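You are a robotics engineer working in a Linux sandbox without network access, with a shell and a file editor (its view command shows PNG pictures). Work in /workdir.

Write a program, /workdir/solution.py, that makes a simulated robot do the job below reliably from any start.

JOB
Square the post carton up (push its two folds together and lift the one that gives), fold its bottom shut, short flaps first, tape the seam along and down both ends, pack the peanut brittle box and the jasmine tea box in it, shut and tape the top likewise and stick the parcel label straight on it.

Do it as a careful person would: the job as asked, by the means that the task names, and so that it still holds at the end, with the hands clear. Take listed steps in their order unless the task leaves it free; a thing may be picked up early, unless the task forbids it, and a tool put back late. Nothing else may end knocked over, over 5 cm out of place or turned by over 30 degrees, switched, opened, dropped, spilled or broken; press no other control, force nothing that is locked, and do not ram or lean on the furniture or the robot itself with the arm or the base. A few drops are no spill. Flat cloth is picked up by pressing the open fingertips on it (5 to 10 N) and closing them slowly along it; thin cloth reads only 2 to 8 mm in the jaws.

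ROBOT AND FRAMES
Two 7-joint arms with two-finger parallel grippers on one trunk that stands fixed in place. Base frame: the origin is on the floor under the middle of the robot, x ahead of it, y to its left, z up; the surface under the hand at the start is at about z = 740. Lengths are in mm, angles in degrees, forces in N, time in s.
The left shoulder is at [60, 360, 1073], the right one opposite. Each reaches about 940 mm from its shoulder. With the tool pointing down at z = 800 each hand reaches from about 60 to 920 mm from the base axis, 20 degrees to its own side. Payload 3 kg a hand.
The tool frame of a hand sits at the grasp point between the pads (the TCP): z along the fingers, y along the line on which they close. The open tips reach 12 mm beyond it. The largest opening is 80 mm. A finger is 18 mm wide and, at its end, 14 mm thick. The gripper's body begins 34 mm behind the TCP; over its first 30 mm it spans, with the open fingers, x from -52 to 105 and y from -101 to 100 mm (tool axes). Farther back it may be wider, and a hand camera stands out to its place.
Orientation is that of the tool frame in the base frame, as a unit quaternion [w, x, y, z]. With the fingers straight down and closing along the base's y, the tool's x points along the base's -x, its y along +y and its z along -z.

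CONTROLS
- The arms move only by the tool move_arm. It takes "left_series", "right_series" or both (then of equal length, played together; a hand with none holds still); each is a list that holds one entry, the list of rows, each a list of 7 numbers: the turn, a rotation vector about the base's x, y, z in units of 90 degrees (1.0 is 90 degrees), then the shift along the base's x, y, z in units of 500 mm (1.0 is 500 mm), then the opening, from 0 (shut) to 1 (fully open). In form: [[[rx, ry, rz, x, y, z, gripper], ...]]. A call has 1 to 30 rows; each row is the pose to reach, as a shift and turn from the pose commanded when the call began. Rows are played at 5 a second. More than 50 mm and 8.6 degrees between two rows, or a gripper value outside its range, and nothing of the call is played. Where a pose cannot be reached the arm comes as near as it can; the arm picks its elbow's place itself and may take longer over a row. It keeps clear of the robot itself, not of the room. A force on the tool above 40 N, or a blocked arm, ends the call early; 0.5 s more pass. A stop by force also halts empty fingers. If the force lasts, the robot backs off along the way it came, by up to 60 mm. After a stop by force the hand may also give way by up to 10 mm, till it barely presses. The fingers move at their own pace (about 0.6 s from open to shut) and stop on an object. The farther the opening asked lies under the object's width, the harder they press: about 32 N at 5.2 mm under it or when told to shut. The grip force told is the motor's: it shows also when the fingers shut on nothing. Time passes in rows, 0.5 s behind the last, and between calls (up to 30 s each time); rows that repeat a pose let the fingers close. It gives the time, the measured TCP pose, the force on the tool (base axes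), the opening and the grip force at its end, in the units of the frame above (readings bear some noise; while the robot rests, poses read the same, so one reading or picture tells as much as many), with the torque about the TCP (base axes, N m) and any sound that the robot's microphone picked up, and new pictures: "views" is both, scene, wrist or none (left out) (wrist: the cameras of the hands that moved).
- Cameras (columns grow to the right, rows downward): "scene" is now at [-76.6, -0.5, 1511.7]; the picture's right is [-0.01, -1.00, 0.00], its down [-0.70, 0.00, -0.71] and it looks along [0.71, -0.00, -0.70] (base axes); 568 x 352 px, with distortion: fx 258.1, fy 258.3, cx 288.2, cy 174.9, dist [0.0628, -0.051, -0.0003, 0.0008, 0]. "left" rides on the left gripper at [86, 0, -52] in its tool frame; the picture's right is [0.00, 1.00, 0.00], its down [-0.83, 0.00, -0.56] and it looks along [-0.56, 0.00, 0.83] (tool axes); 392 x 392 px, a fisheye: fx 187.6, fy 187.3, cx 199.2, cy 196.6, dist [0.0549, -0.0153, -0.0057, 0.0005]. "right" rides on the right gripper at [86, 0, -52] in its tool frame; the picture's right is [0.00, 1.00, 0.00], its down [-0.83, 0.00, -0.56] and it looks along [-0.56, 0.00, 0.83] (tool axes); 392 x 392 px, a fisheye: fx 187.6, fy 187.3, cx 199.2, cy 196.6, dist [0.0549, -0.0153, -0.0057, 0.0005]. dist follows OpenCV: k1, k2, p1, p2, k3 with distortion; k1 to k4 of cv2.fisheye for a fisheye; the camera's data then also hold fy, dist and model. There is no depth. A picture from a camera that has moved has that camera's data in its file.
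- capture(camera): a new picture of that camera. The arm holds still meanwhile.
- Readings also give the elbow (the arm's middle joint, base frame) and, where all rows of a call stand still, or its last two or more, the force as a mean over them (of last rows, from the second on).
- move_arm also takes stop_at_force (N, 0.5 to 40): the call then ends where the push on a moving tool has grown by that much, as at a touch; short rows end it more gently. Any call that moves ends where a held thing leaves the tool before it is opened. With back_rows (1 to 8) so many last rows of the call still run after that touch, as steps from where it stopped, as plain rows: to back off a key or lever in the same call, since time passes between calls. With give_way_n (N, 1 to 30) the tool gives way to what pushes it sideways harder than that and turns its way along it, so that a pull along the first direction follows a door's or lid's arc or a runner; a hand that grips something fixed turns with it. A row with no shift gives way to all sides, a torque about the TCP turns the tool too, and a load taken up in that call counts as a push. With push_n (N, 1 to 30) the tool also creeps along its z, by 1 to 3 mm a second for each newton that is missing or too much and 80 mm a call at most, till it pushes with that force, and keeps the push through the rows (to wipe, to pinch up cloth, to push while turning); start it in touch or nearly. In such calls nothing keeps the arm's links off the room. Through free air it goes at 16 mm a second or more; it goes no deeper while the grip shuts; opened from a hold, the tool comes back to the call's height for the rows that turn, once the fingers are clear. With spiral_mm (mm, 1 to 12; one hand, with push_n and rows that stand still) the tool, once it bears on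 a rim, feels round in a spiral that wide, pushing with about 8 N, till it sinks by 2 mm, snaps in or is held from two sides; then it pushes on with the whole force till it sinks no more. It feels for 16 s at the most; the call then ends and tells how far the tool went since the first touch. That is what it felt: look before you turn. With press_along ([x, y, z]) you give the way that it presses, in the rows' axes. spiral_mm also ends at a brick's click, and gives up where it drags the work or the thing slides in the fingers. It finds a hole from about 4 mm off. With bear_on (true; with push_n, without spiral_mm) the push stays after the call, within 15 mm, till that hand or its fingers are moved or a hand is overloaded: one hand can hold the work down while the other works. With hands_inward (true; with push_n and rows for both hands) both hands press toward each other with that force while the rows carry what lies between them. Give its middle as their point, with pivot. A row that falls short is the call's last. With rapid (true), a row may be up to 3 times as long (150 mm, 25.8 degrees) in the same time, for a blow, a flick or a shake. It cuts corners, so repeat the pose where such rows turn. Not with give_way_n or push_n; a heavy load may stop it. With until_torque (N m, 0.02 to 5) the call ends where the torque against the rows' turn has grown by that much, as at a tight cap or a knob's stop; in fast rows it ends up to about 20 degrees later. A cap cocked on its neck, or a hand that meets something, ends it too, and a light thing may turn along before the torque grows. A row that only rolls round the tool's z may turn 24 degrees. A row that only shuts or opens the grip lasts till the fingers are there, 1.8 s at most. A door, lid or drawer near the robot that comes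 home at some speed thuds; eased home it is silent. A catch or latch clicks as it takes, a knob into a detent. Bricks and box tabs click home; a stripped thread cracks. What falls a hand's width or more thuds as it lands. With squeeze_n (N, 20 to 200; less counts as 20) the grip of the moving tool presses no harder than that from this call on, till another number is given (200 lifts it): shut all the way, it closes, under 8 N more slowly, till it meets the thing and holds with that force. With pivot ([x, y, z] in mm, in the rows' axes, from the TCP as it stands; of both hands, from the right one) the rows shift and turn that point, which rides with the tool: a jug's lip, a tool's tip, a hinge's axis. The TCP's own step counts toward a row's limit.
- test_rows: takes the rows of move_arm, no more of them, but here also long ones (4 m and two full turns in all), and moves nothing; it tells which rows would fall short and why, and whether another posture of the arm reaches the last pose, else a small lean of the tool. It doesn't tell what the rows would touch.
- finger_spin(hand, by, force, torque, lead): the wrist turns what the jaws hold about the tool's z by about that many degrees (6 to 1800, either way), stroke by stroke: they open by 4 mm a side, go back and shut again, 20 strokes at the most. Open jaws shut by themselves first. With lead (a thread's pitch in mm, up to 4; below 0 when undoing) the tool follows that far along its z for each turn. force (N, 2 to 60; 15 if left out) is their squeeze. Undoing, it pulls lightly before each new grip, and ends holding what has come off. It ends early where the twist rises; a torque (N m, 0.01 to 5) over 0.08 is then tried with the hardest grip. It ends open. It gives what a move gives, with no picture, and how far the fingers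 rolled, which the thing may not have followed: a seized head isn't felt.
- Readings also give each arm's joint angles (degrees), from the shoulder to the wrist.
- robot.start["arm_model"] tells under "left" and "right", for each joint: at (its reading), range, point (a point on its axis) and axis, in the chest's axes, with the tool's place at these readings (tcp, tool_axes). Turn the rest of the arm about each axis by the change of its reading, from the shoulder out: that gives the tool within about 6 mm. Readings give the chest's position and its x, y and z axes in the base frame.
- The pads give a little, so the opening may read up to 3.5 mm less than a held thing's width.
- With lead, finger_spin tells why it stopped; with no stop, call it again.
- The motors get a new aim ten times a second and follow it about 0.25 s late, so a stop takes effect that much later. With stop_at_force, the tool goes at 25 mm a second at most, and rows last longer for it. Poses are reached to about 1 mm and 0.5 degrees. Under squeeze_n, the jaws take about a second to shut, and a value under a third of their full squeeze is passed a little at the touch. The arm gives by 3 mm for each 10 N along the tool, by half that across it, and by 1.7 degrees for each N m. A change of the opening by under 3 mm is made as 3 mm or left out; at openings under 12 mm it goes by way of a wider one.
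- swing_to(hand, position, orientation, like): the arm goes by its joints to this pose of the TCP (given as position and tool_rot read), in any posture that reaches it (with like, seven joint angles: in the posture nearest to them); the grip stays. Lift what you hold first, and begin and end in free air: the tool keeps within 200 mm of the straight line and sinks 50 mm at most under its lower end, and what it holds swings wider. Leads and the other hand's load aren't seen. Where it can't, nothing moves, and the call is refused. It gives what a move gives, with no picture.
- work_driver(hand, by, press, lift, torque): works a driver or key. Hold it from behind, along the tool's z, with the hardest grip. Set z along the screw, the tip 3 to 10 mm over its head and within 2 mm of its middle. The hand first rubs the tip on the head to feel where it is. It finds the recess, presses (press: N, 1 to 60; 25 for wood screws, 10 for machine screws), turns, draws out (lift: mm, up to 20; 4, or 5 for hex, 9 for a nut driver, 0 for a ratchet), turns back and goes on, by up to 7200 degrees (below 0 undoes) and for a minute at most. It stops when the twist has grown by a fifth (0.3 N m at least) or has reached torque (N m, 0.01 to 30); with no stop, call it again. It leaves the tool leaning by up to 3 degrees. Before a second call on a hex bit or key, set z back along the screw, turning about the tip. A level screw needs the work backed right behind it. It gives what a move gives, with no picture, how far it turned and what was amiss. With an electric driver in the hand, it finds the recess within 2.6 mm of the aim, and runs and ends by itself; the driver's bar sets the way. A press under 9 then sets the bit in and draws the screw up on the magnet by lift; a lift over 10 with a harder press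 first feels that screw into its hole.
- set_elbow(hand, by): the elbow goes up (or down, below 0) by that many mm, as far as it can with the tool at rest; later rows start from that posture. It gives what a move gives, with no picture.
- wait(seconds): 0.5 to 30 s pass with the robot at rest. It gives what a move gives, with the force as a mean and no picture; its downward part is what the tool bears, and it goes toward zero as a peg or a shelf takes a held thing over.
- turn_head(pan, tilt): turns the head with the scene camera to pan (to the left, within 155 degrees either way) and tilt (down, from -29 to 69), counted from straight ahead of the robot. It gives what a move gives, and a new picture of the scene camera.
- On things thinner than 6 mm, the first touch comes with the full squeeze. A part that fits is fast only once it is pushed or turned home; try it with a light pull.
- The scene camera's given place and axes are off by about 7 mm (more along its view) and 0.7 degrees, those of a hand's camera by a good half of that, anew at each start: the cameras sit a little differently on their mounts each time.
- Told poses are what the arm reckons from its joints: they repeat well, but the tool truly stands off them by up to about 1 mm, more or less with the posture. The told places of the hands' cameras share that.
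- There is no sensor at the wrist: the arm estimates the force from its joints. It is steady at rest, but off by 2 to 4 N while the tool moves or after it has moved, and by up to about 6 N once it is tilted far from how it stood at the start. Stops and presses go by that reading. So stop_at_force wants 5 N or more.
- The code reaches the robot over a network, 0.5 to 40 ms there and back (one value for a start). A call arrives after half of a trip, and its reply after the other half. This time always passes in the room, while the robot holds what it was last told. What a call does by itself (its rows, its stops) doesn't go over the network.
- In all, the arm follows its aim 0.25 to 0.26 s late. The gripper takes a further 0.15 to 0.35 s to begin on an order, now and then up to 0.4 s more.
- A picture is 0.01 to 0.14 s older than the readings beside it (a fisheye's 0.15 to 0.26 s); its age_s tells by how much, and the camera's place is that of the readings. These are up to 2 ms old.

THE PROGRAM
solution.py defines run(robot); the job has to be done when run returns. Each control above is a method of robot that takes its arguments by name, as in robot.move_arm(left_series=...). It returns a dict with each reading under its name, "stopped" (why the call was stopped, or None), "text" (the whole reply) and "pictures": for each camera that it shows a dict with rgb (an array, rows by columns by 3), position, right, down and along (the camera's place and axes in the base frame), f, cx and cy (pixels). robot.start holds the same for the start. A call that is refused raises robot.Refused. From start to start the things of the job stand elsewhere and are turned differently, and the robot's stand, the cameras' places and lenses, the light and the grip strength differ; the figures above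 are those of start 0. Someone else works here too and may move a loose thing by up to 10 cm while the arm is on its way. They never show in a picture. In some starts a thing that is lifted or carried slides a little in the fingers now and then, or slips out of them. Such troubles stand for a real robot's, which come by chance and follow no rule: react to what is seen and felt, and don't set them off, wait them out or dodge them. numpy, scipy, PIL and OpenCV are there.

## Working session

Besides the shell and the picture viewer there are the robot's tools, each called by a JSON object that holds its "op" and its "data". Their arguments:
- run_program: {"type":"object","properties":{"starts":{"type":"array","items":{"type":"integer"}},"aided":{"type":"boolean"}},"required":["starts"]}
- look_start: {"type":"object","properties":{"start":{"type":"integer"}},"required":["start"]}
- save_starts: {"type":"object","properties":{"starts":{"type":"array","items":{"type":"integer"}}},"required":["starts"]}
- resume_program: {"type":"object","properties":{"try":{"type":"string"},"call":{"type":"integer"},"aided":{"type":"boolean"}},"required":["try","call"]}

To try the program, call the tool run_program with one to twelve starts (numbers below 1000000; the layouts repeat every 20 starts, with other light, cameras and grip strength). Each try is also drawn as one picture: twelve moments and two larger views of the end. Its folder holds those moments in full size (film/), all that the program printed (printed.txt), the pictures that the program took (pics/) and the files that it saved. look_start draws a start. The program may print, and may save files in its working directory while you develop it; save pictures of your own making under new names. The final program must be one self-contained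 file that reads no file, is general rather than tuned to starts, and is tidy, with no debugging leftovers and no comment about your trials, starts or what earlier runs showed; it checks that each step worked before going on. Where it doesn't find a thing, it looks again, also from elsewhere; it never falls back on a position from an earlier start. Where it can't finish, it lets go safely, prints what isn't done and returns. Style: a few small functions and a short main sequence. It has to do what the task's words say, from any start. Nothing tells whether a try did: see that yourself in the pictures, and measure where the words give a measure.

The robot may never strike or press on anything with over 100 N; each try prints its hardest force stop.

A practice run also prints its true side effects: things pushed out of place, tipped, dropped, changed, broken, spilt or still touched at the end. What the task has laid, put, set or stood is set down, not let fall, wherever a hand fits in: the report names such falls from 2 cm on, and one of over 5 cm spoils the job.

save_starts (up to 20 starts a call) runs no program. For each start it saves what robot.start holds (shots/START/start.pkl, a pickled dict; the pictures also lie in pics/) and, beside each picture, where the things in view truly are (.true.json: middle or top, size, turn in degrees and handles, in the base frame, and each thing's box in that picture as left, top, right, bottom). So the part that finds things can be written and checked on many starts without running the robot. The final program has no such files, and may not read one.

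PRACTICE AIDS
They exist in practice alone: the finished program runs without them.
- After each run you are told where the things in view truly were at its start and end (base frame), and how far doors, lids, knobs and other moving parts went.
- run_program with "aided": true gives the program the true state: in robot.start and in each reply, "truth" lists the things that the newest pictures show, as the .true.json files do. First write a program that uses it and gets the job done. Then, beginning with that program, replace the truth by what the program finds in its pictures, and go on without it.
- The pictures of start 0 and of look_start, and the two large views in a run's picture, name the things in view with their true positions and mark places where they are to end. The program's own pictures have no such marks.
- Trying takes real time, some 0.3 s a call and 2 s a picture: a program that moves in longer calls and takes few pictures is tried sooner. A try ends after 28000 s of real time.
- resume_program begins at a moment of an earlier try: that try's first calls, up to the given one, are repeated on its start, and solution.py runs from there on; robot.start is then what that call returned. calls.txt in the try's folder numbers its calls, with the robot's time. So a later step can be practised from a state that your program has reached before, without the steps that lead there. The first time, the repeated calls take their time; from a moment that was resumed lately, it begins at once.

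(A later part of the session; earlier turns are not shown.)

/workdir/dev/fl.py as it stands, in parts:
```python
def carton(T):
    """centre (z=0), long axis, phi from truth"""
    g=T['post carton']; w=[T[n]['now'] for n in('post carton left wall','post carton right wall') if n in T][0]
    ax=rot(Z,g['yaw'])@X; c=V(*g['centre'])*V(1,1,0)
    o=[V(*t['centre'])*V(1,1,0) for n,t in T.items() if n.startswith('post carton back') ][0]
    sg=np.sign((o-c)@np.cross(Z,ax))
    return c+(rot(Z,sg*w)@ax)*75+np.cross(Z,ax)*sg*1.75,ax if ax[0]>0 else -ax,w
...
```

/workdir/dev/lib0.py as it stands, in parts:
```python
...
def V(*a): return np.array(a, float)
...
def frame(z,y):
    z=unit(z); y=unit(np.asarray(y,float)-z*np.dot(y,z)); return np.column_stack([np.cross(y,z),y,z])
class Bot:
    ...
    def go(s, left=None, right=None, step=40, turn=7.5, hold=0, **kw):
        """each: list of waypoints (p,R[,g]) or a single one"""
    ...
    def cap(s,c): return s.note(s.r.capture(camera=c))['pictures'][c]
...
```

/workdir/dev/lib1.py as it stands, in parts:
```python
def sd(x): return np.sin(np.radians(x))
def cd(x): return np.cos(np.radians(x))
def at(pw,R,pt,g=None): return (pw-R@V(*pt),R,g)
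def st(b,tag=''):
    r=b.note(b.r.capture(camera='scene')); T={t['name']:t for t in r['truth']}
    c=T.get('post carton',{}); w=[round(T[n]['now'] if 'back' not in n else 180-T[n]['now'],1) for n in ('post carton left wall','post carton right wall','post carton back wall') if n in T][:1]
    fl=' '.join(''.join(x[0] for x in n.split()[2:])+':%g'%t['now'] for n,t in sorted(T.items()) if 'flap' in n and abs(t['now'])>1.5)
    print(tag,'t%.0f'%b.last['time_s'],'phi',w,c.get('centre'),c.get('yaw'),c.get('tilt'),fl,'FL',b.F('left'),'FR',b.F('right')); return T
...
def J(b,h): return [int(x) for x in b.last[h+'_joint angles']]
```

```bash
cd /workdir/dev; ls; cat lib0.py; cat lib1.py; cat fl.py; cat t5.py
```

```text
cam.py
crop.py
fl.py
k1.py
k2.py
kin.py
lay.py
lib0.py
lib1.py
mont.py
sq.py
t1.py
t2.py
t3.py
t4.py
t5.py
import numpy as np, cv2, json
from scipy.spatial.transform import Rotation as Rot, Slerp
np.set_printoptions(precision=1, suppress=True, linewidth=160)
def V(*a): return np.array(a, float)
def unit(v): v=np.asarray(v,float); return v/np.linalg.norm(v)
def rot(axis, deg): return Rot.from_rotvec(unit(axis)*np.radians(deg)).as_matrix()
def q2R(q): return Rot.from_quat([q[1],q[2],q[3],q[0]]).as_matrix()
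def R2q(R): q=Rot.from_matrix(R).as_quat(); return [float(q[3]),float(q[0]),float(q[1]),float(q[2])]
X,Y,Z=np.eye(3)
DOWN=np.diag([-1.,1,-1])
def frame(z,y):
    z=unit(z); y=unit(np.asarray(y,float)-z*np.dot(y,z)); return np.column_stack([np.cross(y,z),y,z])
class Bot:
    def __init__(s, robot):
        s.r=robot; s.last=robot.start; s.cmd={}; s.g={}; s.truth={}
        for h in('left','right'):
            s.sync(h); s.g[h]=min(1,s.last[h+'_grip_width']/80)
            if s.last[h+'_gripper_force']>5: s.g[h]=0
        s.note(s.last)
    def note(s,r):
        if 'left_position' in r: s.last=r
        for t in (r.get('truth') or []): s.truth[t['name']]=t
        return r
    def pos(s,h): return V(*s.last[h+'_position'])
    def R(s,h): return q2R(s.last[h+'_tool_rot'])
    def F(s,h): return V(*s.last[h+'_wrist_force'])
    def sync(s,h): s.cmd[h]=(s.pos(h),s.R(h))
    def play(s, paths, views='none', **kw):
        """paths: hand -> list of (p,R,g), dense"""
        n=max(len(p) for p in paths.values())
        paths={h:list(p)+[p[-1]]*(n-len(p)) for h,p in paths.items()}
        for i in range(0,n,30):
            a={}
            for h,P in paths.items():
                p0,R0=s.cmd[h]
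                a[h+'_series']=[[[*map(float,Rot.from_matrix(R@R0.T).as_rotvec()/(np.pi/2)),*map(float,(p-p0)/500),float(g)] for p,R,g in P[i:i+30]]]
            r=s.note(s.r.move_arm(views=views if i+30>=n else 'none',**a,**kw))
            for h,P in paths.items():
                p,R,g=P[min(n,i+30)-1]; s.cmd[h]=(p,R); s.g[h]=g
            short=[v for k,v in r.items() if 'out of reach' in k]
            if short and not r['stopped']: r['stopped']='SHORT '+short[0]
            if r['stopped']:
                s.sync('left'); s.sync('right'); print('STOP',r['stopped'][:110]); break
        return r
    def go(s, left=None, right=None, step=40, turn=7.5, hold=0, **kw):
        """each: list of waypoints (p,R[,g]) or a single one"""
        T={h:(w if isinstance(w,list) else [w]) for h,w in(('left',left),('right',right)) if w is not None}
        m=max(len(w) for w in T.values())
        cur={h:(*s.cmd[h],s.g[h]) for h in T}; out={h:[] for h in T}
        for k in range(m):
            nxt={}
            for h,w in T.items():
                e=w[min(k,len(w)-1)]; e=tuple(e)+(None,)*(3-len(e))
                nxt[h]=tuple(c if x is None else x for x,c in zip(e,cur[h]))
            n=1
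            for h in T:
                n=max(n,int(np.ceil(np.linalg.norm(nxt[h][0]-cur[h][0])/step)),int(np.ceil(np.degrees(Rot.from_matrix(nxt[h][1]@cur[h][1].T).magnitude())/turn)))
            for h in T:
                rv=Rot.from_matrix(nxt[h][1]@cur[h][1].T).as_rotvec()
                for i in range(1,n+1):
                    t=i/n; out[h].append((cur[h][0]+(nxt[h][0]-cur[h][0])*t,Rot.from_rotvec(rv*t).as_matrix()@cur[h][1],nxt[h][2]))
            cur=nxt
        for h in T: out[h]+=[out[h][-1]]*hold
        return s.play(out,**kw)
    def cap(s,c): return s.note(s.r.capture(camera=c))['pictures'][c]
    def show(s,tag=''):
        L=s.last
        print(tag,'t',L['time_s'],*[f"| {h[0]} {s.pos(h)} err {np.linalg.norm(s.pos(h)-s.cmd[h][0]):.1f} F {s.F(h)} w {L[h+'_grip_width']}" for h in('left','right')])
CAM_P=V(86,0,-52); CAM_A=unit([-.5624,0,.8269])
def look_pose(target, along, dist, y):
    """tool pose whose camera looks at target along `along`, with tool y ~ y"""
    C=frame(along,y); R=C@frame(CAM_A,Y).T
    return np.asarray(target)-unit(along)*dist-R@CAM_P, R
def tr(b,tag=''):
    r=b.note(b.r.capture(camera='scene')); T={t['name']:t for t in r['truth']}
    o=[]
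    for n,t in sorted(T.items()):
        if 'now' in t: o.append(''.join(w[0] for w in n.split()[2:])+':%g'%t['now'])
        elif n in('post carton','red tape gun'): o.append('%s %s y%g t%g'%(n.split()[-1],[int(x) for x in t['centre']],t['yaw'],t['tilt']))
    print(tag,'t=%.1f'%b.last['time_s'],' '.join(o)); return T
def ang(b):
    r=b.note(b.r.capture(camera='scene')); T={t['name']:t for t in r['truth']}
    return [T[n]['now'] for n in ('post carton left wall','post carton right wall','post carton back wall') if n in T][:1], T.get('post carton',{}).get('tilt')
def gunR(s,al):
    u=s*np.cos(np.radians(al))+Z*np.sin(np.radians(al)); w=np.cross(Z,s); return np.column_stack([u,np.cross(w,u),w])
G2T=np.column_stack([-X,Y,-Z])
GRIP=V(-42,-17,0); ROLLER=V(141.5,-50.5,0)
def gunpose(roller,s,al):
    G=gunR(s,al); return roller+G@(GRIP-ROLLER),G@G2T
def gun(b):
    r=b.note(b.r.capture(camera='right')); t=[t for t in r['truth'] if 'gun' in t['name']]
    if not t: return None
    t=t[0]; R=b.R('right'); p=b.pos('right'); return R.T@(V(*t['centre'])-p), R.T@(V(*t['handles'][0])-p)
def sd(x): return np.sin(np.radians(x))
def cd(x): return np.cos(np.radians(x))
def at(pw,R,pt,g=None): return (pw-R@V(*pt),R,g)
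def st(b,tag=''):
    r=b.note(b.r.capture(camera='scene')); T={t['name']:t for t in r['truth']}
    c=T.get('post carton',{}); w=[round(T[n]['now'] if 'back' not in n else 180-T[n]['now'],1) for n in ('post carton left wall','post carton right wall','post carton back wall') if n in T][:1]
    fl=' '.join(''.join(x[0] for x in n.split()[2:])+':%g'%t['now'] for n,t in sorted(T.items()) if 'flap' in n and abs(t['now'])>1.5)
    print(tag,'t%.0f'%b.last['time_s'],'phi',w,c.get('centre'),c.get('yaw'),c.get('tilt'),fl,'FL',b.F('left'),'FR',b.F('right')); return T
def swing(b,h,p,R,like=None):
    b.note(b.r.swing_to(hand=h,position=[float(x) for x in p],orientation=R2q(R),**({'like':like} if like else {}))); b.sync(h); b.cmd[h]=(p,R)
def J(b,h): return [int(x) for x in b.last[h+'_joint angles']]
def carton(T):
    """centre (z=0), long axis, phi from truth"""
    g=T['post carton']; w=[T[n]['now'] for n in('post carton left wall','post carton right wall') if n in T][0]
    ax=rot(Z,g['yaw'])@X; c=V(*g['centre'])*V(1,1,0)
    o=[V(*t['centre'])*V(1,1,0) for n,t in T.items() if n.startswith('post carton back') ][0]
    sg=np.sign((o-c)@np.cross(Z,ax))
    return c+(rot(Z,sg*w)@ax)*75+np.cross(Z,ax)*sg*1.75,ax if ax[0]>0 else -ax,w
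def shorts(b,hz,top=90):
    for s in(-1,1):
        W,ax,w=carton(st(b,'s')); lt=np.cross(Z,ax); R=rot(ax,20)@frame(-Z,ax)
        P=lambda u,z: at(W+ax*s*(111.5-u)+lt*10+Z*(hz+z),R,(-9,-s*47,12),1)
        p=b.cmd['right'][0].copy(); p[2]=hz+170
        b.go(right=[(p,b.cmd['right'][1]),P(0,150)]); b.go(right=P(0,84),step=20)
        b.go(right=P(0,65),step=3,stop_at_force=6); h=b.pos('right')[2]-P(0,0)[0][2]; print(h)
        arc=lambda a: P(75*sd(a),75*cd(a)+(h-77)*cd(a)+1.5*sd(a))
        b.go(right=[arc(a) for a in np.linspace(0,top,16)],hold=2); st(b,top)
        b.go(right=[arc(a) for a in np.linspace(top,40,6)]+[P(45,120)],hold=2)
def longs(b,hz,stages):
    W,ax,w=carton(st(b,'l')); lt=np.cross(Z,ax)
    def P(h,a,out=0):
        s=1 if h=='left' else -1; n=lt*s; R=frame(-Z-n,np.cross(n,Z))
        r=66 if a<45 else 48; e=-9 if a<45 else 9
        return at(W+n*(76.75-r*sd(a)+(1.75+out)*cd(a))+Z*(hz+r*cd(a)+(1.75+out)*sd(a)),R,(e,0,12),0)
    up=lambda p:(p[0]+Z*110,p[1],0)
    b.go(right=up(P('right',0,30))); b.go(left=up(P('left',0,30)))
    b.go(left=P('left',0,15),right=P('right',0,15),step=25)
    a0=0
    for a1 in stages:
        A=np.linspace(a0,a1,max(2,int((a1-a0)/5))+1); a0=a1
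        if b.go(left=[P('left',a) for a in A],right=[P('right',a) for a in A],hold=2,step=6)['stopped']: st(b,'stop'); break
        st(b,a1)
def run(robot):
    b=Bot(robot)
    b.go(left=(V(450,200,1100),b.cmd['left'][1]))
    shorts(b,913,93)
    longs(b,917,(10,20,35,50,70,90))
```

```bash
cd /workdir/dev; cat sq.py; cat t4.py; cat kin.py; cat ../runs/026_start19/calls.txt | tail -25
```

```text
def flat(b):
    g=b.truth['post carton']; c=V(*g['centre']); c[2]=740
    a=np.radians(g['yaw']+90); fw=V(np.cos(a),np.sin(a),0); return c-np.cross(Z,fw)*75,fw
def slide(b,m,fw,m1,fw1):
    P=lambda m,fw,s,z:(m+np.cross(Z,fw)*s*130+Z*z,frame(-Z,fw),0)
    b.go(left=P(m,fw,1,90),right=P(m,fw,-1,90))
    b.go(left=P(m,fw,1,32),right=P(m,fw,-1,32),step=20)
    b.go(left=P(m,fw,1,19),right=P(m,fw,-1,19),step=4,hold=2); st(b,'press')
    b.go(left=P(m1,fw1,1,19),right=P(m1,fw1,-1,19),step=8,turn=2,hold=2); st(b,'slid')
    b.go(left=P(m1,fw1,1,80),right=P(m1,fw1,-1,80),step=20)
def square(b,m,fw):
    lt=np.cross(Z,fw); e=-lt
    R0=frame(-Z,fw)
    pl=m+lt*(185+15)+Z*14; pr=m-lt*(185+16)+Z*15
    b.go(left=(pl+Z*70,R0,0),right=(pr+Z*70,R0,0))
    b.go(left=(pl+Z*10,R0),right=(pr+Z*10,R0),step=20)
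    b.go(left=(pl,R0),right=(pr,R0),step=4,hold=1)
    b.go(right=(pr+lt*40,R0),step=3,stop_at_force=7)
    p0=b.cmd['right'][0]; q0=b.cmd['left'][0]
    A0=q0+e*9; A0[2]=743.5
    def stop(f,A,d=0):
        tau=np.interp(f,[42,72],[0,28]); s=tau/3
        return at(A+e*(s*cd(f)-3.5*sd(f)+d)+Z*(s*sd(f)-1.5),rot(fw,-tau)@R0,(-9,0,12))
    corner=lambda f,A: A+e*(220+150*cd(f)+3.5*sd(f))+Z*150*sd(f)
    d=12
    b.go(right=(p0+lt*d+Z*12,R0),left=(q0-lt*d,R0),step=3,hold=2)
    dd=lambda x: np.interp(x,[0,8,20,40],[d,d,3,2])
    A=lambda f: A0+e*min(80,150*(1-cd(f)))
    fs=[6,8,10,13,16,20,25,30,35,40,45,50,55,58]
    b.go(left=[stop(f,A(f),dd(f)) for f in fs],right=[at(corner(f,A(f))-e*dd(f)-Z*3,R0,(9,0,12)) for f in fs],hold=1); st(b,58)
    fs=np.linspace(52,16,8)
    b.go(left=[stop(f,A(f)) for f in fs],right=[at(corner(f,A(f))-Z*3,R0,(9,0,12)) for f in fs])
    p=b.cmd['right'][0]; b.go(right=[(p+e*8,R0),(p+e*8+Z*90,R0)]); st(b,'rest')
    t=12;w=70; zt=-sd(t)*e-cd(t)*Z; RV=frame(zt,lt)
    def vee(f,A,press=0,out=0):
        C=corner(f,A)+e*(out+max(0,14*(np.tan(np.radians(f-90))-np.tan(np.radians(t))))*(f>90))+Z*(3.5-press)
        return at(C-e*w/cd(t),RV,(0,w/2,12),w/80)
    v=vee(16,A(16),0,10); b.go(right=[(v[0]+Z*90,RV,w/80),(v[0]+Z*30,RV)]); b.go(right=v,step=8)
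    b.go(right=vee(16,A(16)),step=5); st(b,'in')
    pr=lambda f: np.interp(f,[16,30,62,76,100,115],[0,-2,-2,4,4,0])
    for fs in np.linspace(20,55,9),np.linspace(59,78,6):
        b.go(right=[vee(f,A(f),pr(f)) for f in fs],left=[stop(f,A(f),2) for f in fs],hold=1); st(b,fs[-1])
    fs=np.linspace(81,93,5)
    p,R=b.cmd['left']
    b.go(right=[vee(f,A(f),pr(f)) for f in fs],left=[(p+lt*80*(cd(78)-cd(f)),R) for f in fs],hold=1); st(b,fs[-1])
    p,R=b.cmd['left']; b.go(left=[(p+lt*10+Z*40,R),(p+lt*30+Z*130,R0),(p+lt*150+Z*200,R0)],step=30)
    for k in range(2):
        b.go(right=[vee(f,A(f),pr(f)) for f in np.linspace(96,133,10)],hold=10); st(b,133)
        b.go(right=[vee(f,A(f),np.interp(f,[100,130],[-2,0])) for f in np.linspace(130,92,8)],hold=1); st(b,92)
    b.go(right=[vee(f,A(f),np.interp(f,[84,90],[-8,-4])) for f in np.linspace(90,75,6)]+[vee(75,A(90),-60,10)],hold=1,step=10); st(b,'rel')
def run(robot):
    b=Bot(robot); m,fw=flat(b); m1=m+V(-10,-10,0); slide(b,m,fw,m1,rot(Z,3)@fw); square(b,m1,rot(Z,3)@fw)
def run(robot):
    b=Bot(robot)
    fw=rot(Z,4)@X; lt=np.cross(Z,fw); p,R=b.cmd['left']
    W=V(590,-270,0); pe=W+Y*76+Z*981
    M=lambda a,y: rot(Z,y)@rot(lt,a)
    b.go(left=[(p+Z*40,R),(p+Z*150+lt*30,M(25,0)@R),(p+Z*210+lt*60,M(60,20)@R),(pe+Z*90,M(90,86)@R)]); st(b,'air'); print(J(b,'left')); b.show()
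    b.go(left=(pe+Z*10,M(90,86)@R),step=20)
    b.go(left=(pe-Z*10,M(90,86)@R),step=3,stop_at_force=5); b.show(); st(b,'down')
    p,R=b.cmd['left']
    b.go(left=(p,R,.4),hold=2); b.go(left=[(p+Z*60,R),(p+Z*100+Y*150-X*100,R)]); T=st(b,'free')
    for n,t in T.items():
        if 'carton' in n: print(n[12:],t.get('centre'),t.get('pivot'),t.get('axis'))
import numpy as np, pickle
from scipy.spatial.transform import Rotation as Rot
def _rot(a,t):
    K=np.array([[0,-a[2],a[1]],[a[2],0,-a[0]],[-a[1],a[0],0]]); return np.eye(3)+np.sin(t)*K+(1-np.cos(t))*K@K
class Arm:
    def __init__(s,start,h):
        m=start['arm_model'][h]; A=np.array(start['chest axes']).T; c=np.array(start['chest position'])
        s.at=np.array(m['at']); s.lim=np.array(m['range']); s.pt=np.array(m['point'])@A.T+c; s.ax=np.array(m['axis'])@A.T
        s.ax/=np.linalg.norm(s.ax,axis=1,keepdims=True); s.tcp=A@np.array(m['tcp'])+c; s.R0=Rot.from_matrix(A@np.array(m['tool_axes']).T).as_matrix()
    def fk(s,q):
        R=np.eye(3); t=np.zeros(3); P=[];Ax=[]
        for i in range(7):
            p=R@s.pt[i]+t; a=R@s.ax[i]; P.append(p); Ax.append(a)
            M=_rot(a,np.radians(q[i]-s.at[i])); R=M@R; t=M@(t-p)+p
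        return R@s.tcp+t,R@s.R0,np.array(P),np.array(Ax)
    def ik(s,p,R,q,n=60,gain=.3):
        q=np.array(q,float); mid=s.lim.mean(1); half=(s.lim[:,1]-s.lim[:,0])/2
        for k in range(n):
            pp,RR,P,A=s.fk(q); e=np.r_[(p-pp)/300,Rot.from_matrix(R@RR.T).as_rotvec()]
            J=np.vstack([np.cross(A,pp-P).T/300,A.T])
            Jp=J.T@np.linalg.inv(J@J.T+1e-3*np.eye(6)); z=-gain*((q-mid)/half)**7*(k<n-8)
            dq=Jp@e+(np.eye(7)-Jp@J)@z; dq*=min(1,.3/(np.abs(dq).max()+1e-12))
            q=np.clip(q+np.degrees(dq),s.lim[:,0],s.lim[:,1])
        pp,RR,P,A=s.fk(q)
        return q,np.linalg.norm(p-pp)+np.degrees(Rot.from_matrix(R@RR.T).magnitude())*3
    def margin(s,q): return min((q-s.lim[:,0]).min(),(s.lim[:,1]-q).min())
def arms(st=19):
    d=pickle.load(open(f'/workdir/shots/{st}/start.pkl','rb')); return {h:Arm(d,h) for h in('left','right')}
from scipy.spatial.transform import Slerp
def follow(arm,poses,q):
    """min joint margin & max error along waypoints"""
    q,e=arm.ik(*poses[0],q); Q=[q]; m=arm.margin(q); E=e
    for (p0,R0),(p1,R1) in zip(poses,poses[1:]):
        rv=Rot.from_matrix(R1@R0.T).as_rotvec(); n=max(2,int(np.degrees(np.linalg.norm(rv))/12),int(np.linalg.norm(p1-p0)/60))
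        for t in np.linspace(0,1,n+1)[1:]:
            q,e=arm.ik(p0+(p1-p0)*t,Rot.from_rotvec(rv*t).as_matrix()@R0,q,n=16); m=min(m,arm.margin(q)); E=max(E,e)
        Q.append(q)
    return m,E,Q
def best(arm,poses,n=14,seed=0,top=1):
    rng=np.random.default_rng(seed); out=[]
    for i in range(n):
        q0=[rng.uniform(-90,90),rng.uniform(10,70),rng.uniform(-30,30),100,rng.uniform(-140,140),rng.uniform(40,120),rng.uniform(-180,90)]
        q,e=arm.ik(*poses[0],q0)
        if e>3: continue
        m,E,Q=follow(arm,poses,q)
        if E<6: out.append((m,Q))
    out.sort(key=lambda x:-x[0]); return out[:top]
52 72.7 s capture
53 74.3 s move_arm
54 76.2 s move_arm
55 76.2 s capture
56 78.1 s move_arm
57 78.1 s capture
58 81.4 s move_arm
59 82.7 s move_arm
60 84.4 s move_arm
61 88.5 s move_arm
62 88.5 s capture
63 91.0 s move_arm
64 91.0 s capture
65 93.2 s move_arm
66 94.5 s move_arm
67 96.1 s move_arm
68 100.2 s move_arm
69 100.2 s capture
70 102.7 s move_arm
71 102.7 s capture
72 106.2 s move_arm
73 109.5 s move_arm
74 111.0 s move_arm
75 111.7 s move_arm
76 111.7 s capture
```

```bash
cd /workdir; ls runs/026_start19/ runs/026_start19/pics runs/026_start19/film; cat runs/026_start19/printed.txt; cat runs/020_start19/solution.py | tail -25; cat dev/cam.py dev/mont.py dev/crop.py dev/lay.py
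```

```text
runs/026_start19/:
calls.txt
film
film.png
pics
printed.txt
solution.py

runs/026_start19/film:
00_76s.png
01_76s.png
02_78s.png
03_84s.png
04_88s.png
05_91s.png
06_96s.png
07_100s.png
08_103s.png
09_109s.png
10_112s.png
11_112s.png

runs/026_start19/pics:
071_scene.json
071_scene.png
073_scene.json
073_scene.png
079_scene.json
079_scene.png
081_scene.json
081_scene.png
087_scene.json
087_scene.png
089_scene.json
089_scene.png
095_scene.json
095_scene.png
s t78 phi [78.5] [594.0, -345.0, 866.0] 0.0 90  FL [ 0.6  1.4 -3.9] FR [ 2.  -0.6 -0.1]
STOP stopped in row 6 (right hand): the force on the tool changed by as much as was asked; the commanded pose now l
76.54550726063803
93 t88 phi [87.5] [599.0, -344.0, 866.0] -4.0 90 btf:1.8 lbf:94.2 FL [-0.6  0.3 -2.4] FR [ 0.8 -0.8  3.1]
s t91 phi [86.9] [598.0, -345.0, 866.0] -4.0 90 lbf:47.9 FL [ 0.7  0.5 -3.5] FR [ 0.  -1.  -0.2]
STOP stopped in row 6 (right hand): the force on the tool changed by as much as was asked; the commanded pose now l
76.3455072606381
93 t100 phi [87.4] [600.0, -347.0, 866.0] -4.0 90 lbf:47.8 rbf:94.3 FL [-0.3  0.5 -2.4] FR [ 0.4 -0.8  1.5]
l t103 phi [87.2] [600.0, -348.0, 866.0] -4.0 90 lbf:47.8 rbf:48 FL [-0.3  0.8 -3.2] FR [ 0.1 -1.  -0.1]
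STOP SHORT row 9 (row 9: joint 7 at its end (1 is at the shoulder); short by 6.0 mm and 6.0 degrees)
STOP SHORT row 1 (row 1: joint 7 at its end (1 is at the shoulder); short by 8.0 mm and 7.0 degrees)
STOP SHORT row 1 (row 1: joint 7 at its end (1 is at the shoulder); short by 6.0 mm and 6.0 degrees)
stop t112 phi [87.2] [600.0, -348.0, 866.0] -4.0 90 lbf:47.8 rbf:48 FL [ 2.1  0.5 -1.6] FR [-1.8 -0.6  0.8]
def sd(x): return np.sin(np.radians(x))
def cd(x): return np.cos(np.radians(x))
def at(pw,R,pt,g=None): return (pw-R@V(*pt),R,g)
def st(b,tag=''):
    r=b.note(b.r.capture(camera='scene')); T={t['name']:t for t in r['truth']}
    c=T.get('post carton',{}); w=[round(T[n]['now'] if 'back' not in n else 180-T[n]['now'],1) for n in ('post carton left wall','post carton right wall','post carton back wall') if n in T][:1]
    fl=' '.join(''.join(x[0] for x in n.split()[2:])+':%g'%t['now'] for n,t in sorted(T.items()) if 'flap' in n and abs(t['now'])>1.5)
    print(tag,'t%.0f'%b.last['time_s'],'phi',w,c.get('centre'),c.get('yaw'),c.get('tilt'),fl,'FL',b.F('left'),'FR',b.F('right')); return T
def swing(b,h,p,R,like=None):
    b.note(b.r.swing_to(hand=h,position=[float(x) for x in p],orientation=R2q(R),**({'like':like} if like else {}))); b.sync(h); b.cmd[h]=(p,R)
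def run(robot):
    b=Bot(robot); T=st(b,'0')
    f=V(548,-315,895); fw=rot(Z,3)@X; lt=np.cross(Z,fw)
    b.go(right=(V(520,-600,1100),DOWN,0))
    R=frame(rot(Z,-15)@fw,Z); p=f-fw*(37.5-10)
    b.go(left=(V(430,-100,1050),b.cmd['left'][1],.5))
    swing(b,'left',p-R[:,2]*60,R,[80,45,-10,105,-115,70,68]); print(b.last['left_joint angles']); st(b,'pre')
    b.go(left=(p,R,.5),step=15); b.cap('left')
    b.go(left=(p,R,0),hold=3); b.show('grip'); st(b,'grip')
    O=f+fw*(37.5+176); O[2]=740; d=p-O
    def pose(a,lift): 
        M=rot(lt,a); return O-fw*170*a/90+lt*40*a/90+M@d+Z*lift,M@R
    for a0,a1 in((0,30),(35,60),(65,90),(93,105)):
        b.go(left=[pose(a,np.interp(a,[0,15,70,105],[0,20,30,30])) for a in np.linspace(a0+3,a1,6)],hold=1); st(b,a1)
    print(b.last['left_joint angles']); b.show()
import numpy as np, cv2, json
def load(path):
    path=path.replace('.png',''); d=json.load(open(path+'.json')); d={k:(np.array(v) if isinstance(v,list) else v) for k,v in d.items()}
    d['rgb']=cv2.imread(path+'.png')[...,::-1].copy(); return d
def project(c,P):
    P=np.asarray(P,float)-c['position']; x,y,z=P@c['right'],P@c['down'],P@c['along']; k=c['dist']
    if c['model']=='fisheye':
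        r=np.hypot(x,y)+1e-9; t=np.arctan2(r,z); t2=t*t; s=t*(1+t2*(k[0]+t2*(k[1]+t2*(k[2]+t2*k[3]))))/r; u,v=x*s,y*s
    else:
        x,y=x/z,y/z; r2=x*x+y*y; s=1+r2*(k[0]+r2*(k[1]+r2*k[4])); u=x*s+2*k[2]*x*y+k[3]*(r2+2*x*x); v=y*s+k[2]*(r2+2*y*y)+2*k[3]*x*y
    return np.stack([u*c['f']+c['cx'],v*c['fy']+c['cy']],-1)
def ray(c,uv):
    uv=np.asarray(uv,float).reshape(-1,1,2); K=np.array([[c['f'],0,c['cx']],[0,c['fy'],c['cy']],[0,0,1]])
    n=(cv2.fisheye.undistortPoints(uv,K,np.array(c['dist'],float)) if c['model']=='fisheye' else cv2.undistortPoints(uv,K,np.array(c['dist'],float))).reshape(-1,2)
    d=n[:,:1]*c['right']+n[:,1:]*c['down']+c['along']; return d/np.linalg.norm(d,axis=1,keepdims=True)
def rectify(c,o,a,b,ar,br,res=1.0,grid=0):
    """plane o + a*A + b*B; a -> columns, b -> rows upward"""
    A=np.arange(ar[0],ar[1],res); B=np.arange(br[1],br[0],-res)
    P=o+A[None,:,None]*a+B[:,None,None]*b; uv=project(c,P).astype(np.float32)
    im=cv2.remap(c['rgb'],uv[...,0],uv[...,1],cv2.INTER_CUBIC)
    if grid:
        ov=im.copy()
        for g in range(int(np.ceil(ar[0]/grid))*grid,int(ar[1]),grid):
            x=int(round((g-ar[0])/res)); cv2.line(ov,(x,0),(x,im.shape[0]),(0,255,255),1)
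        for g in range(int(np.ceil(br[0]/grid))*grid,int(br[1]),grid):
            y=int(round((br[1]-g)/res)); cv2.line(ov,(0,y),(im.shape[1],y),(0,255,255),1)
        im=cv2.addWeighted(im,.75,ov,.25,0)
        for g in range(int(np.ceil(ar[0]/grid))*grid,int(ar[1]),grid): cv2.putText(im,str(g),(int((g-ar[0])/res),12),0,.35,(255,255,0))
        for g in range(int(np.ceil(br[0]/grid))*grid,int(br[1]),grid): cv2.putText(im,str(g),(0,int((br[1]-g)/res)),0,.35,(255,255,0))
    return im
def save(p,im): cv2.imwrite(p,np.ascontiguousarray(im[...,::-1]))
def gam(im,g=.6): return (255*(im/255.)**g).astype(np.uint8)
import sys
from PIL import Image
# mont.py out cols scale rot files...
out,cols,sc,rot=sys.argv[1],int(sys.argv[2]),float(sys.argv[3]),int(sys.argv[4]); fs=sys.argv[5:]
ims=[Image.open(f).convert('RGB') for f in fs]
ims=[(i.rotate(rot) if i.width==i.height else i) for i in ims]
ims=[i.resize((int(i.width*sc),int(i.height*sc)),Image.LANCZOS) for i in ims]
w=max(i.width for i in ims);h=max(i.height for i in ims)
M=Image.new('RGB',(w*cols,h*((len(ims)+cols-1)//cols)))
for k,i in enumerate(ims): M.paste(i,((k%cols)*w,(k//cols)*h))
M.save(out)
import sys
from PIL import Image
# crop.py out cols scale x0 y0 x1 y1 files...
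out,cols,sc=sys.argv[1],int(sys.argv[2]),float(sys.argv[3]); box=tuple(map(int,sys.argv[4:8])); fs=sys.argv[8:]
ims=[Image.open(f).convert('RGB').crop(box) for f in fs]
ims=[i.resize((int(i.width*sc),int(i.height*sc)),Image.LANCZOS) for i in ims]
w,h=ims[0].size
M=Image.new('RGB',(w*cols,h*((len(ims)+cols-1)//cols)))
for k,i in enumerate(ims): M.paste(i,((k%cols)*w,(k//cols)*h))
M.save(out)
import json,numpy as np
def layouts():
    out=[]
    for s in range(20):
        T={}
        for c in('scene','left','right'):
            try:
                for t in json.load(open(f'/workdir/shots/{s}/pics/000_{c}.true.json'))['things']: T[t['name']]=t
            except Exception as e: pass
        out.append(T)
    return out
```

View /workdir/runs/026_start19/film.png

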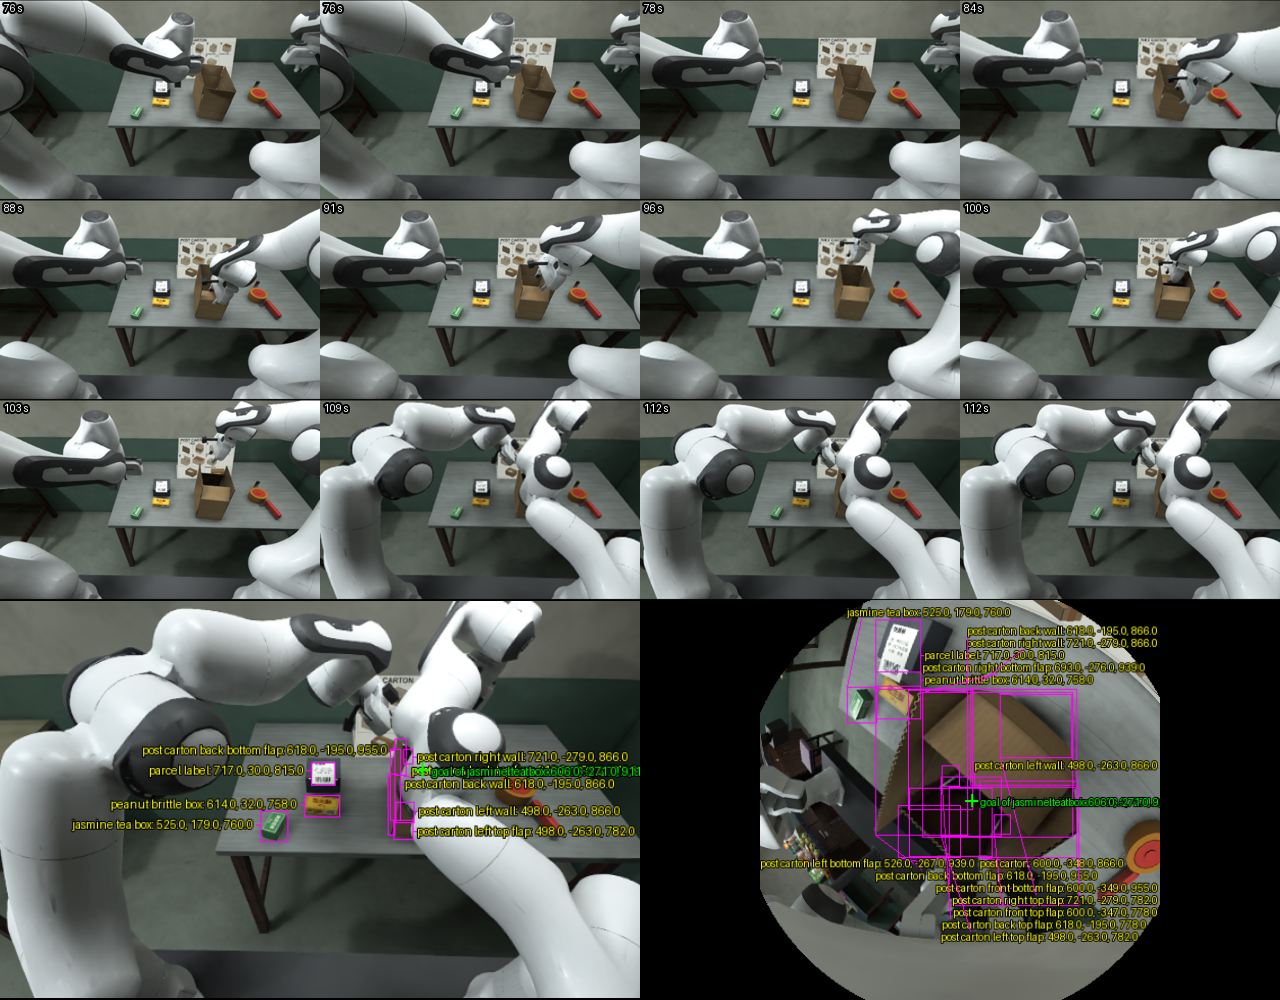

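```bash
cd /workdir/dev; cat > t5.py <<'E'
def run(robot):
    b=Bot(robot); hz=917
    W,ax,w=carton(st(b,'l')); lt=np.cross(Z,ax)
    def P(h,a,out=0):
        s=1 if h=='left' else -1; n=lt*s; R=frame(-Z*sd(35)-n*cd(35),-np.cross(n,Z))
        r=62; e=9 if a<35 else -9
        return at(W+n*(76.75-r*sd(a)+(1.75+out)*cd(a))+Z*(hz+r*cd(a)+(1.75+out)*sd(a)),R,(e,0,12),0)
    up=lambda p:(p[0]+Z*110,p[1],0)
    b.go(right=up(P('right',0,30))); b.go(left=up(P('left',0,30))); print(J(b,'left'),J(b,'right'))
    b.go(left=P('left',0,15),right=P('right',0,15),step=25)
    a0=0
    for a1 in (4,8,14,22,34):
        A=np.linspace(a0,a1,4); a0=a1
        if b.go(left=[P('left',a) for a in A],right=[P('right',a) for a in A],hold=2,step=6)['stopped']: st(b,'stop'); break
        st(b,a1)
    b.cap('left')
E
cat lib0.py lib1.py fl.py t5.py > ../solution.py
```

```text
(no output)
```

{"op": "resume_program", "data": {"try": "026", "call": 70, "aided": true}}

```text
refused: try: one of 015_start19, 016_start19, 017_start19, 018_start19, 019_start19, 020_start19, 021_start19, 022_start19, 023_start19, 024_start19, 025_start19, 026_start19
```

{"op": "resume_program", "data": {"try": "026_start19", "call": 70, "aided": true}}

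```text
start 19: the program ran to its end; ended at 118 s after 15 calls; force stops 1, the hardest at 44 N; side effects: pc carton back bottom is still touched; pc carton front bottom is still touched; picture: runs/027_start19/film.png
truly, at the start (base frame, mm): post carton middle [642.0, -225.0, 742.0], turned -90.0 degrees; peanut brittle box middle [614.0, 32.0, 758.0], turned -96.0 degrees; post carton inside top [597.0, -225.0, 818.0], turned -90.0 degrees; jasmine tea box middle [525.0, 179.0, 760.0], turned 162.0 degrees; parcel label middle [717.0, 30.0, 815.0], turned -90.0 degrees; post carton back bottom flap middle [553.0, -375.0, 751.0], turned to 0.0 degrees (shut 90.0, open 0.0); label feeder middle [743.0, 30.0, 777.0], turned -90.0 degrees; post carton front bottom flap middle [553.0, -225.0, 742.0], turned to 0.0 degrees (shut 90.0, open 0.0); post carton left bottom flap middle [557.0, -190.0, 748.0], turned to 0.0 degrees (shut 90.0, open 0.0); post carton back wall middle [642.0, -375.0, 751.0], turned to 178.0 degrees (shut 90.0, open 0.0); post carton left wall middle [642.0, -190.0, 748.0], turned to 2.0 degrees (shut 90.0, open 0.0); post carton back top flap middle [731.0, -375.0, 751.0], turned to 0.0 degrees (shut 90.0, open 0.0); post carton front top flap middle [731.0, -225.0, 742.0], turned to 0.0 degrees (shut 90.0, open 0.0); post carton left top flap middle [727.0, -190.0, 748.0], turned to 0.0 degrees (shut 90.0, open 0.0); red tape gun middle [651.0, -636.0, 769.0], turned 10.0 degrees
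truly, at the end (base frame, mm): post carton middle [601.0, -348.0, 866.0], turned -5.0 degrees; peanut brittle box middle [614.0, 32.0, 758.0], turned -96.0 degrees; post carton inside top [607.0, -272.0, 911.0], turned -5.0 degrees; jasmine tea box middle [525.0, 179.0, 760.0], turned 162.0 degrees; parcel label middle [717.0, 30.0, 815.0], turned -90.0 degrees; post carton front bottom flap middle [601.0, -346.0, 955.0], turned to 3.8 degrees (shut 90.0, open 0.0); post carton back bottom flap middle [613.0, -198.0, 955.0], turned to 3.8 degrees (shut 90.0, open 0.0); post carton back wall middle [614.0, -195.0, 866.0], turned to 90.1 degrees (shut 90.0, open 0.0); post carton right bottom flap middle [690.0, -279.0, 939.0], turned to 48.0 degrees (shut 90.0, open 0.0); post carton left bottom flap middle [524.0, -265.0, 939.0], turned to 47.9 degrees (shut 90.0, open 0.0); post carton right wall middle [719.0, -281.0, 866.0], turned to 89.9 degrees (shut 90.0, open 0.0); post carton left wall middle [496.0, -262.0, 866.0], turned to 89.9 degrees (shut 90.0, open 0.0); post carton back top flap middle [614.0, -195.0, 778.0], turned to 0.5 degrees (shut 90.0, open 0.0); post carton front top flap middle [601.0, -347.0, 778.0], turned to 1.3 degrees (shut 90.0, open 0.0); post carton right top flap middle [719.0, -281.0, 782.0], turned to 0.0 degrees (shut 90.0, open 0.0); post carton left top flap middle [496.0, -262.0, 782.0], turned to 0.0 degrees (shut 90.0, open 0.0)
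truly, parts that move: post carton back bottom flap turns from 90 (shut) to 0 (open) degrees: 0 at the start, -0.2 to 4 on the way, 3.8 at the end; post carton front bottom flap turns from 90 (shut) to 0 (open) degrees: 0 at the start, -1.5 to 4 on the way, 3.8 at the end; post carton left bottom flap turns from 90 (shut) to 0 (open) degrees: 0 at the start, 0 to 94.2 on the way, 47.9 at the end; post carton back wall turns from 90 (shut) to 0 (open) degrees: 178 at the start, 90.1 to 178 on the way, 90.1 at the end; post carton left wall turns from 90 (shut) to 0 (open) degrees: 2 at the start, 2 to 89.9 on the way, 89.9 at the end; post carton back top flap turns from 90 (shut) to 0 (open) degrees: 0 at the start, 0 to 1.8 on the way, 0.5 at the end; post carton front top flap turns from 90 (shut) to 0 (open) degrees: 0 at the start, 0 to 1.5 on the way, 1.3 at the end; post carton left top flap turns from 90 (shut) to 0 (open) degrees: 0 at the start, 0 to 0 on the way, 0 at the end
l t103 phi [87.2] [600.0, -348.0, 866.0] -4.0 90 lbf:47.8 rbf:48 FL [-0.3  0.8 -3.2] FR [ 0.1 -1.  -0.1]
[28, 26, 8, 91, 62, 48, 82] [-51, 7, 32, 115, 49, 81, 57]
4 t112 phi [89.8] [600.0, -348.0, 866.0] -4.0 90 bbf:3.8 fbf:3.7 lbf:47.8 rbf:48 FL [0.7 1.3 0.1] FR [-0.7 -3.2 -0.4]
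8 t113 phi [89.9] [600.0, -348.0, 866.0] -4.0 90 bbf:3.9 fbf:3.9 lbf:47.8 rbf:48 FL [ 1.5  9.3 -0.2] FR [ -0.9 -11.   -0.1]
14 t115 phi [89.9] [600.0, -348.0, 866.0] -4.0 90 bbf:3.9 fbf:3.9 lbf:47.8 rbf:48 FL [ 3.7 19.3  0.3] FR [ -1.9 -22.1   0.6]
22 t117 phi [89.9] [600.0, -348.0, 866.0] -4.0 90 bbf:4 fbf:4 lbf:47.9 rbf:48.1 FL [ 3.3 31.2  2.8] FR [ -2.9 -35.7   1.1]
STOP stopped in row 3 (right hand): the force on the tool passed its limit at 44 N (the readings are from after the
stop t118 phi [89.9] [601.0, -348.0, 866.0] -5.0 90 bbf:3.8 fbf:3.8 lbf:47.9 rbf:48 FL [ 1.3  3.8 -0.6] FR [-1.4 -3.8 -1.2]
```

```bash
cd /workdir/dev; cat > t5.py <<'E'
def over(b,hz,s,tops):
    W,ax,w=carton(st(b,'o')); lt=np.cross(Z,ax); o=ax*s; tl=10
    R=frame(-Z*cd(tl)-o*sd(tl),ax)
    def P(a,up=0):
        r,y=(43,54) if a<90-tl else (29,40)
        return at(W+o*(111.5-r*sd(a)+1.75*cd(a))+Z*(hz+r*cd(a)+1.75*sd(a)+up),R,(0,-s*y,12),1)
    b.go(right=[(V(*b.cmd['right'][0][:2],hz+150),b.cmd['right'][1]),P(48,110)]); b.go(right=P(48,6),step=20)
    a0=48
    for top in tops:
        b.go(right=[P(a) for a in np.linspace(a0,top,14)],hold=3); st(b,top)
        b.go(right=[P(a) for a in np.linspace(top,top-50,8)]+[P(top-50,20)],hold=1); st(b,'rel'); a0=top-50
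    b.go(right=P(a0,130))
def run(robot):
    b=Bot(robot); hz=913
    over(b,hz,-1,(120,135,145))
    over(b,hz,1,(142,))
E
cat lib0.py lib1.py fl.py t5.py > ../solution.py
```

```text
(no output)
```

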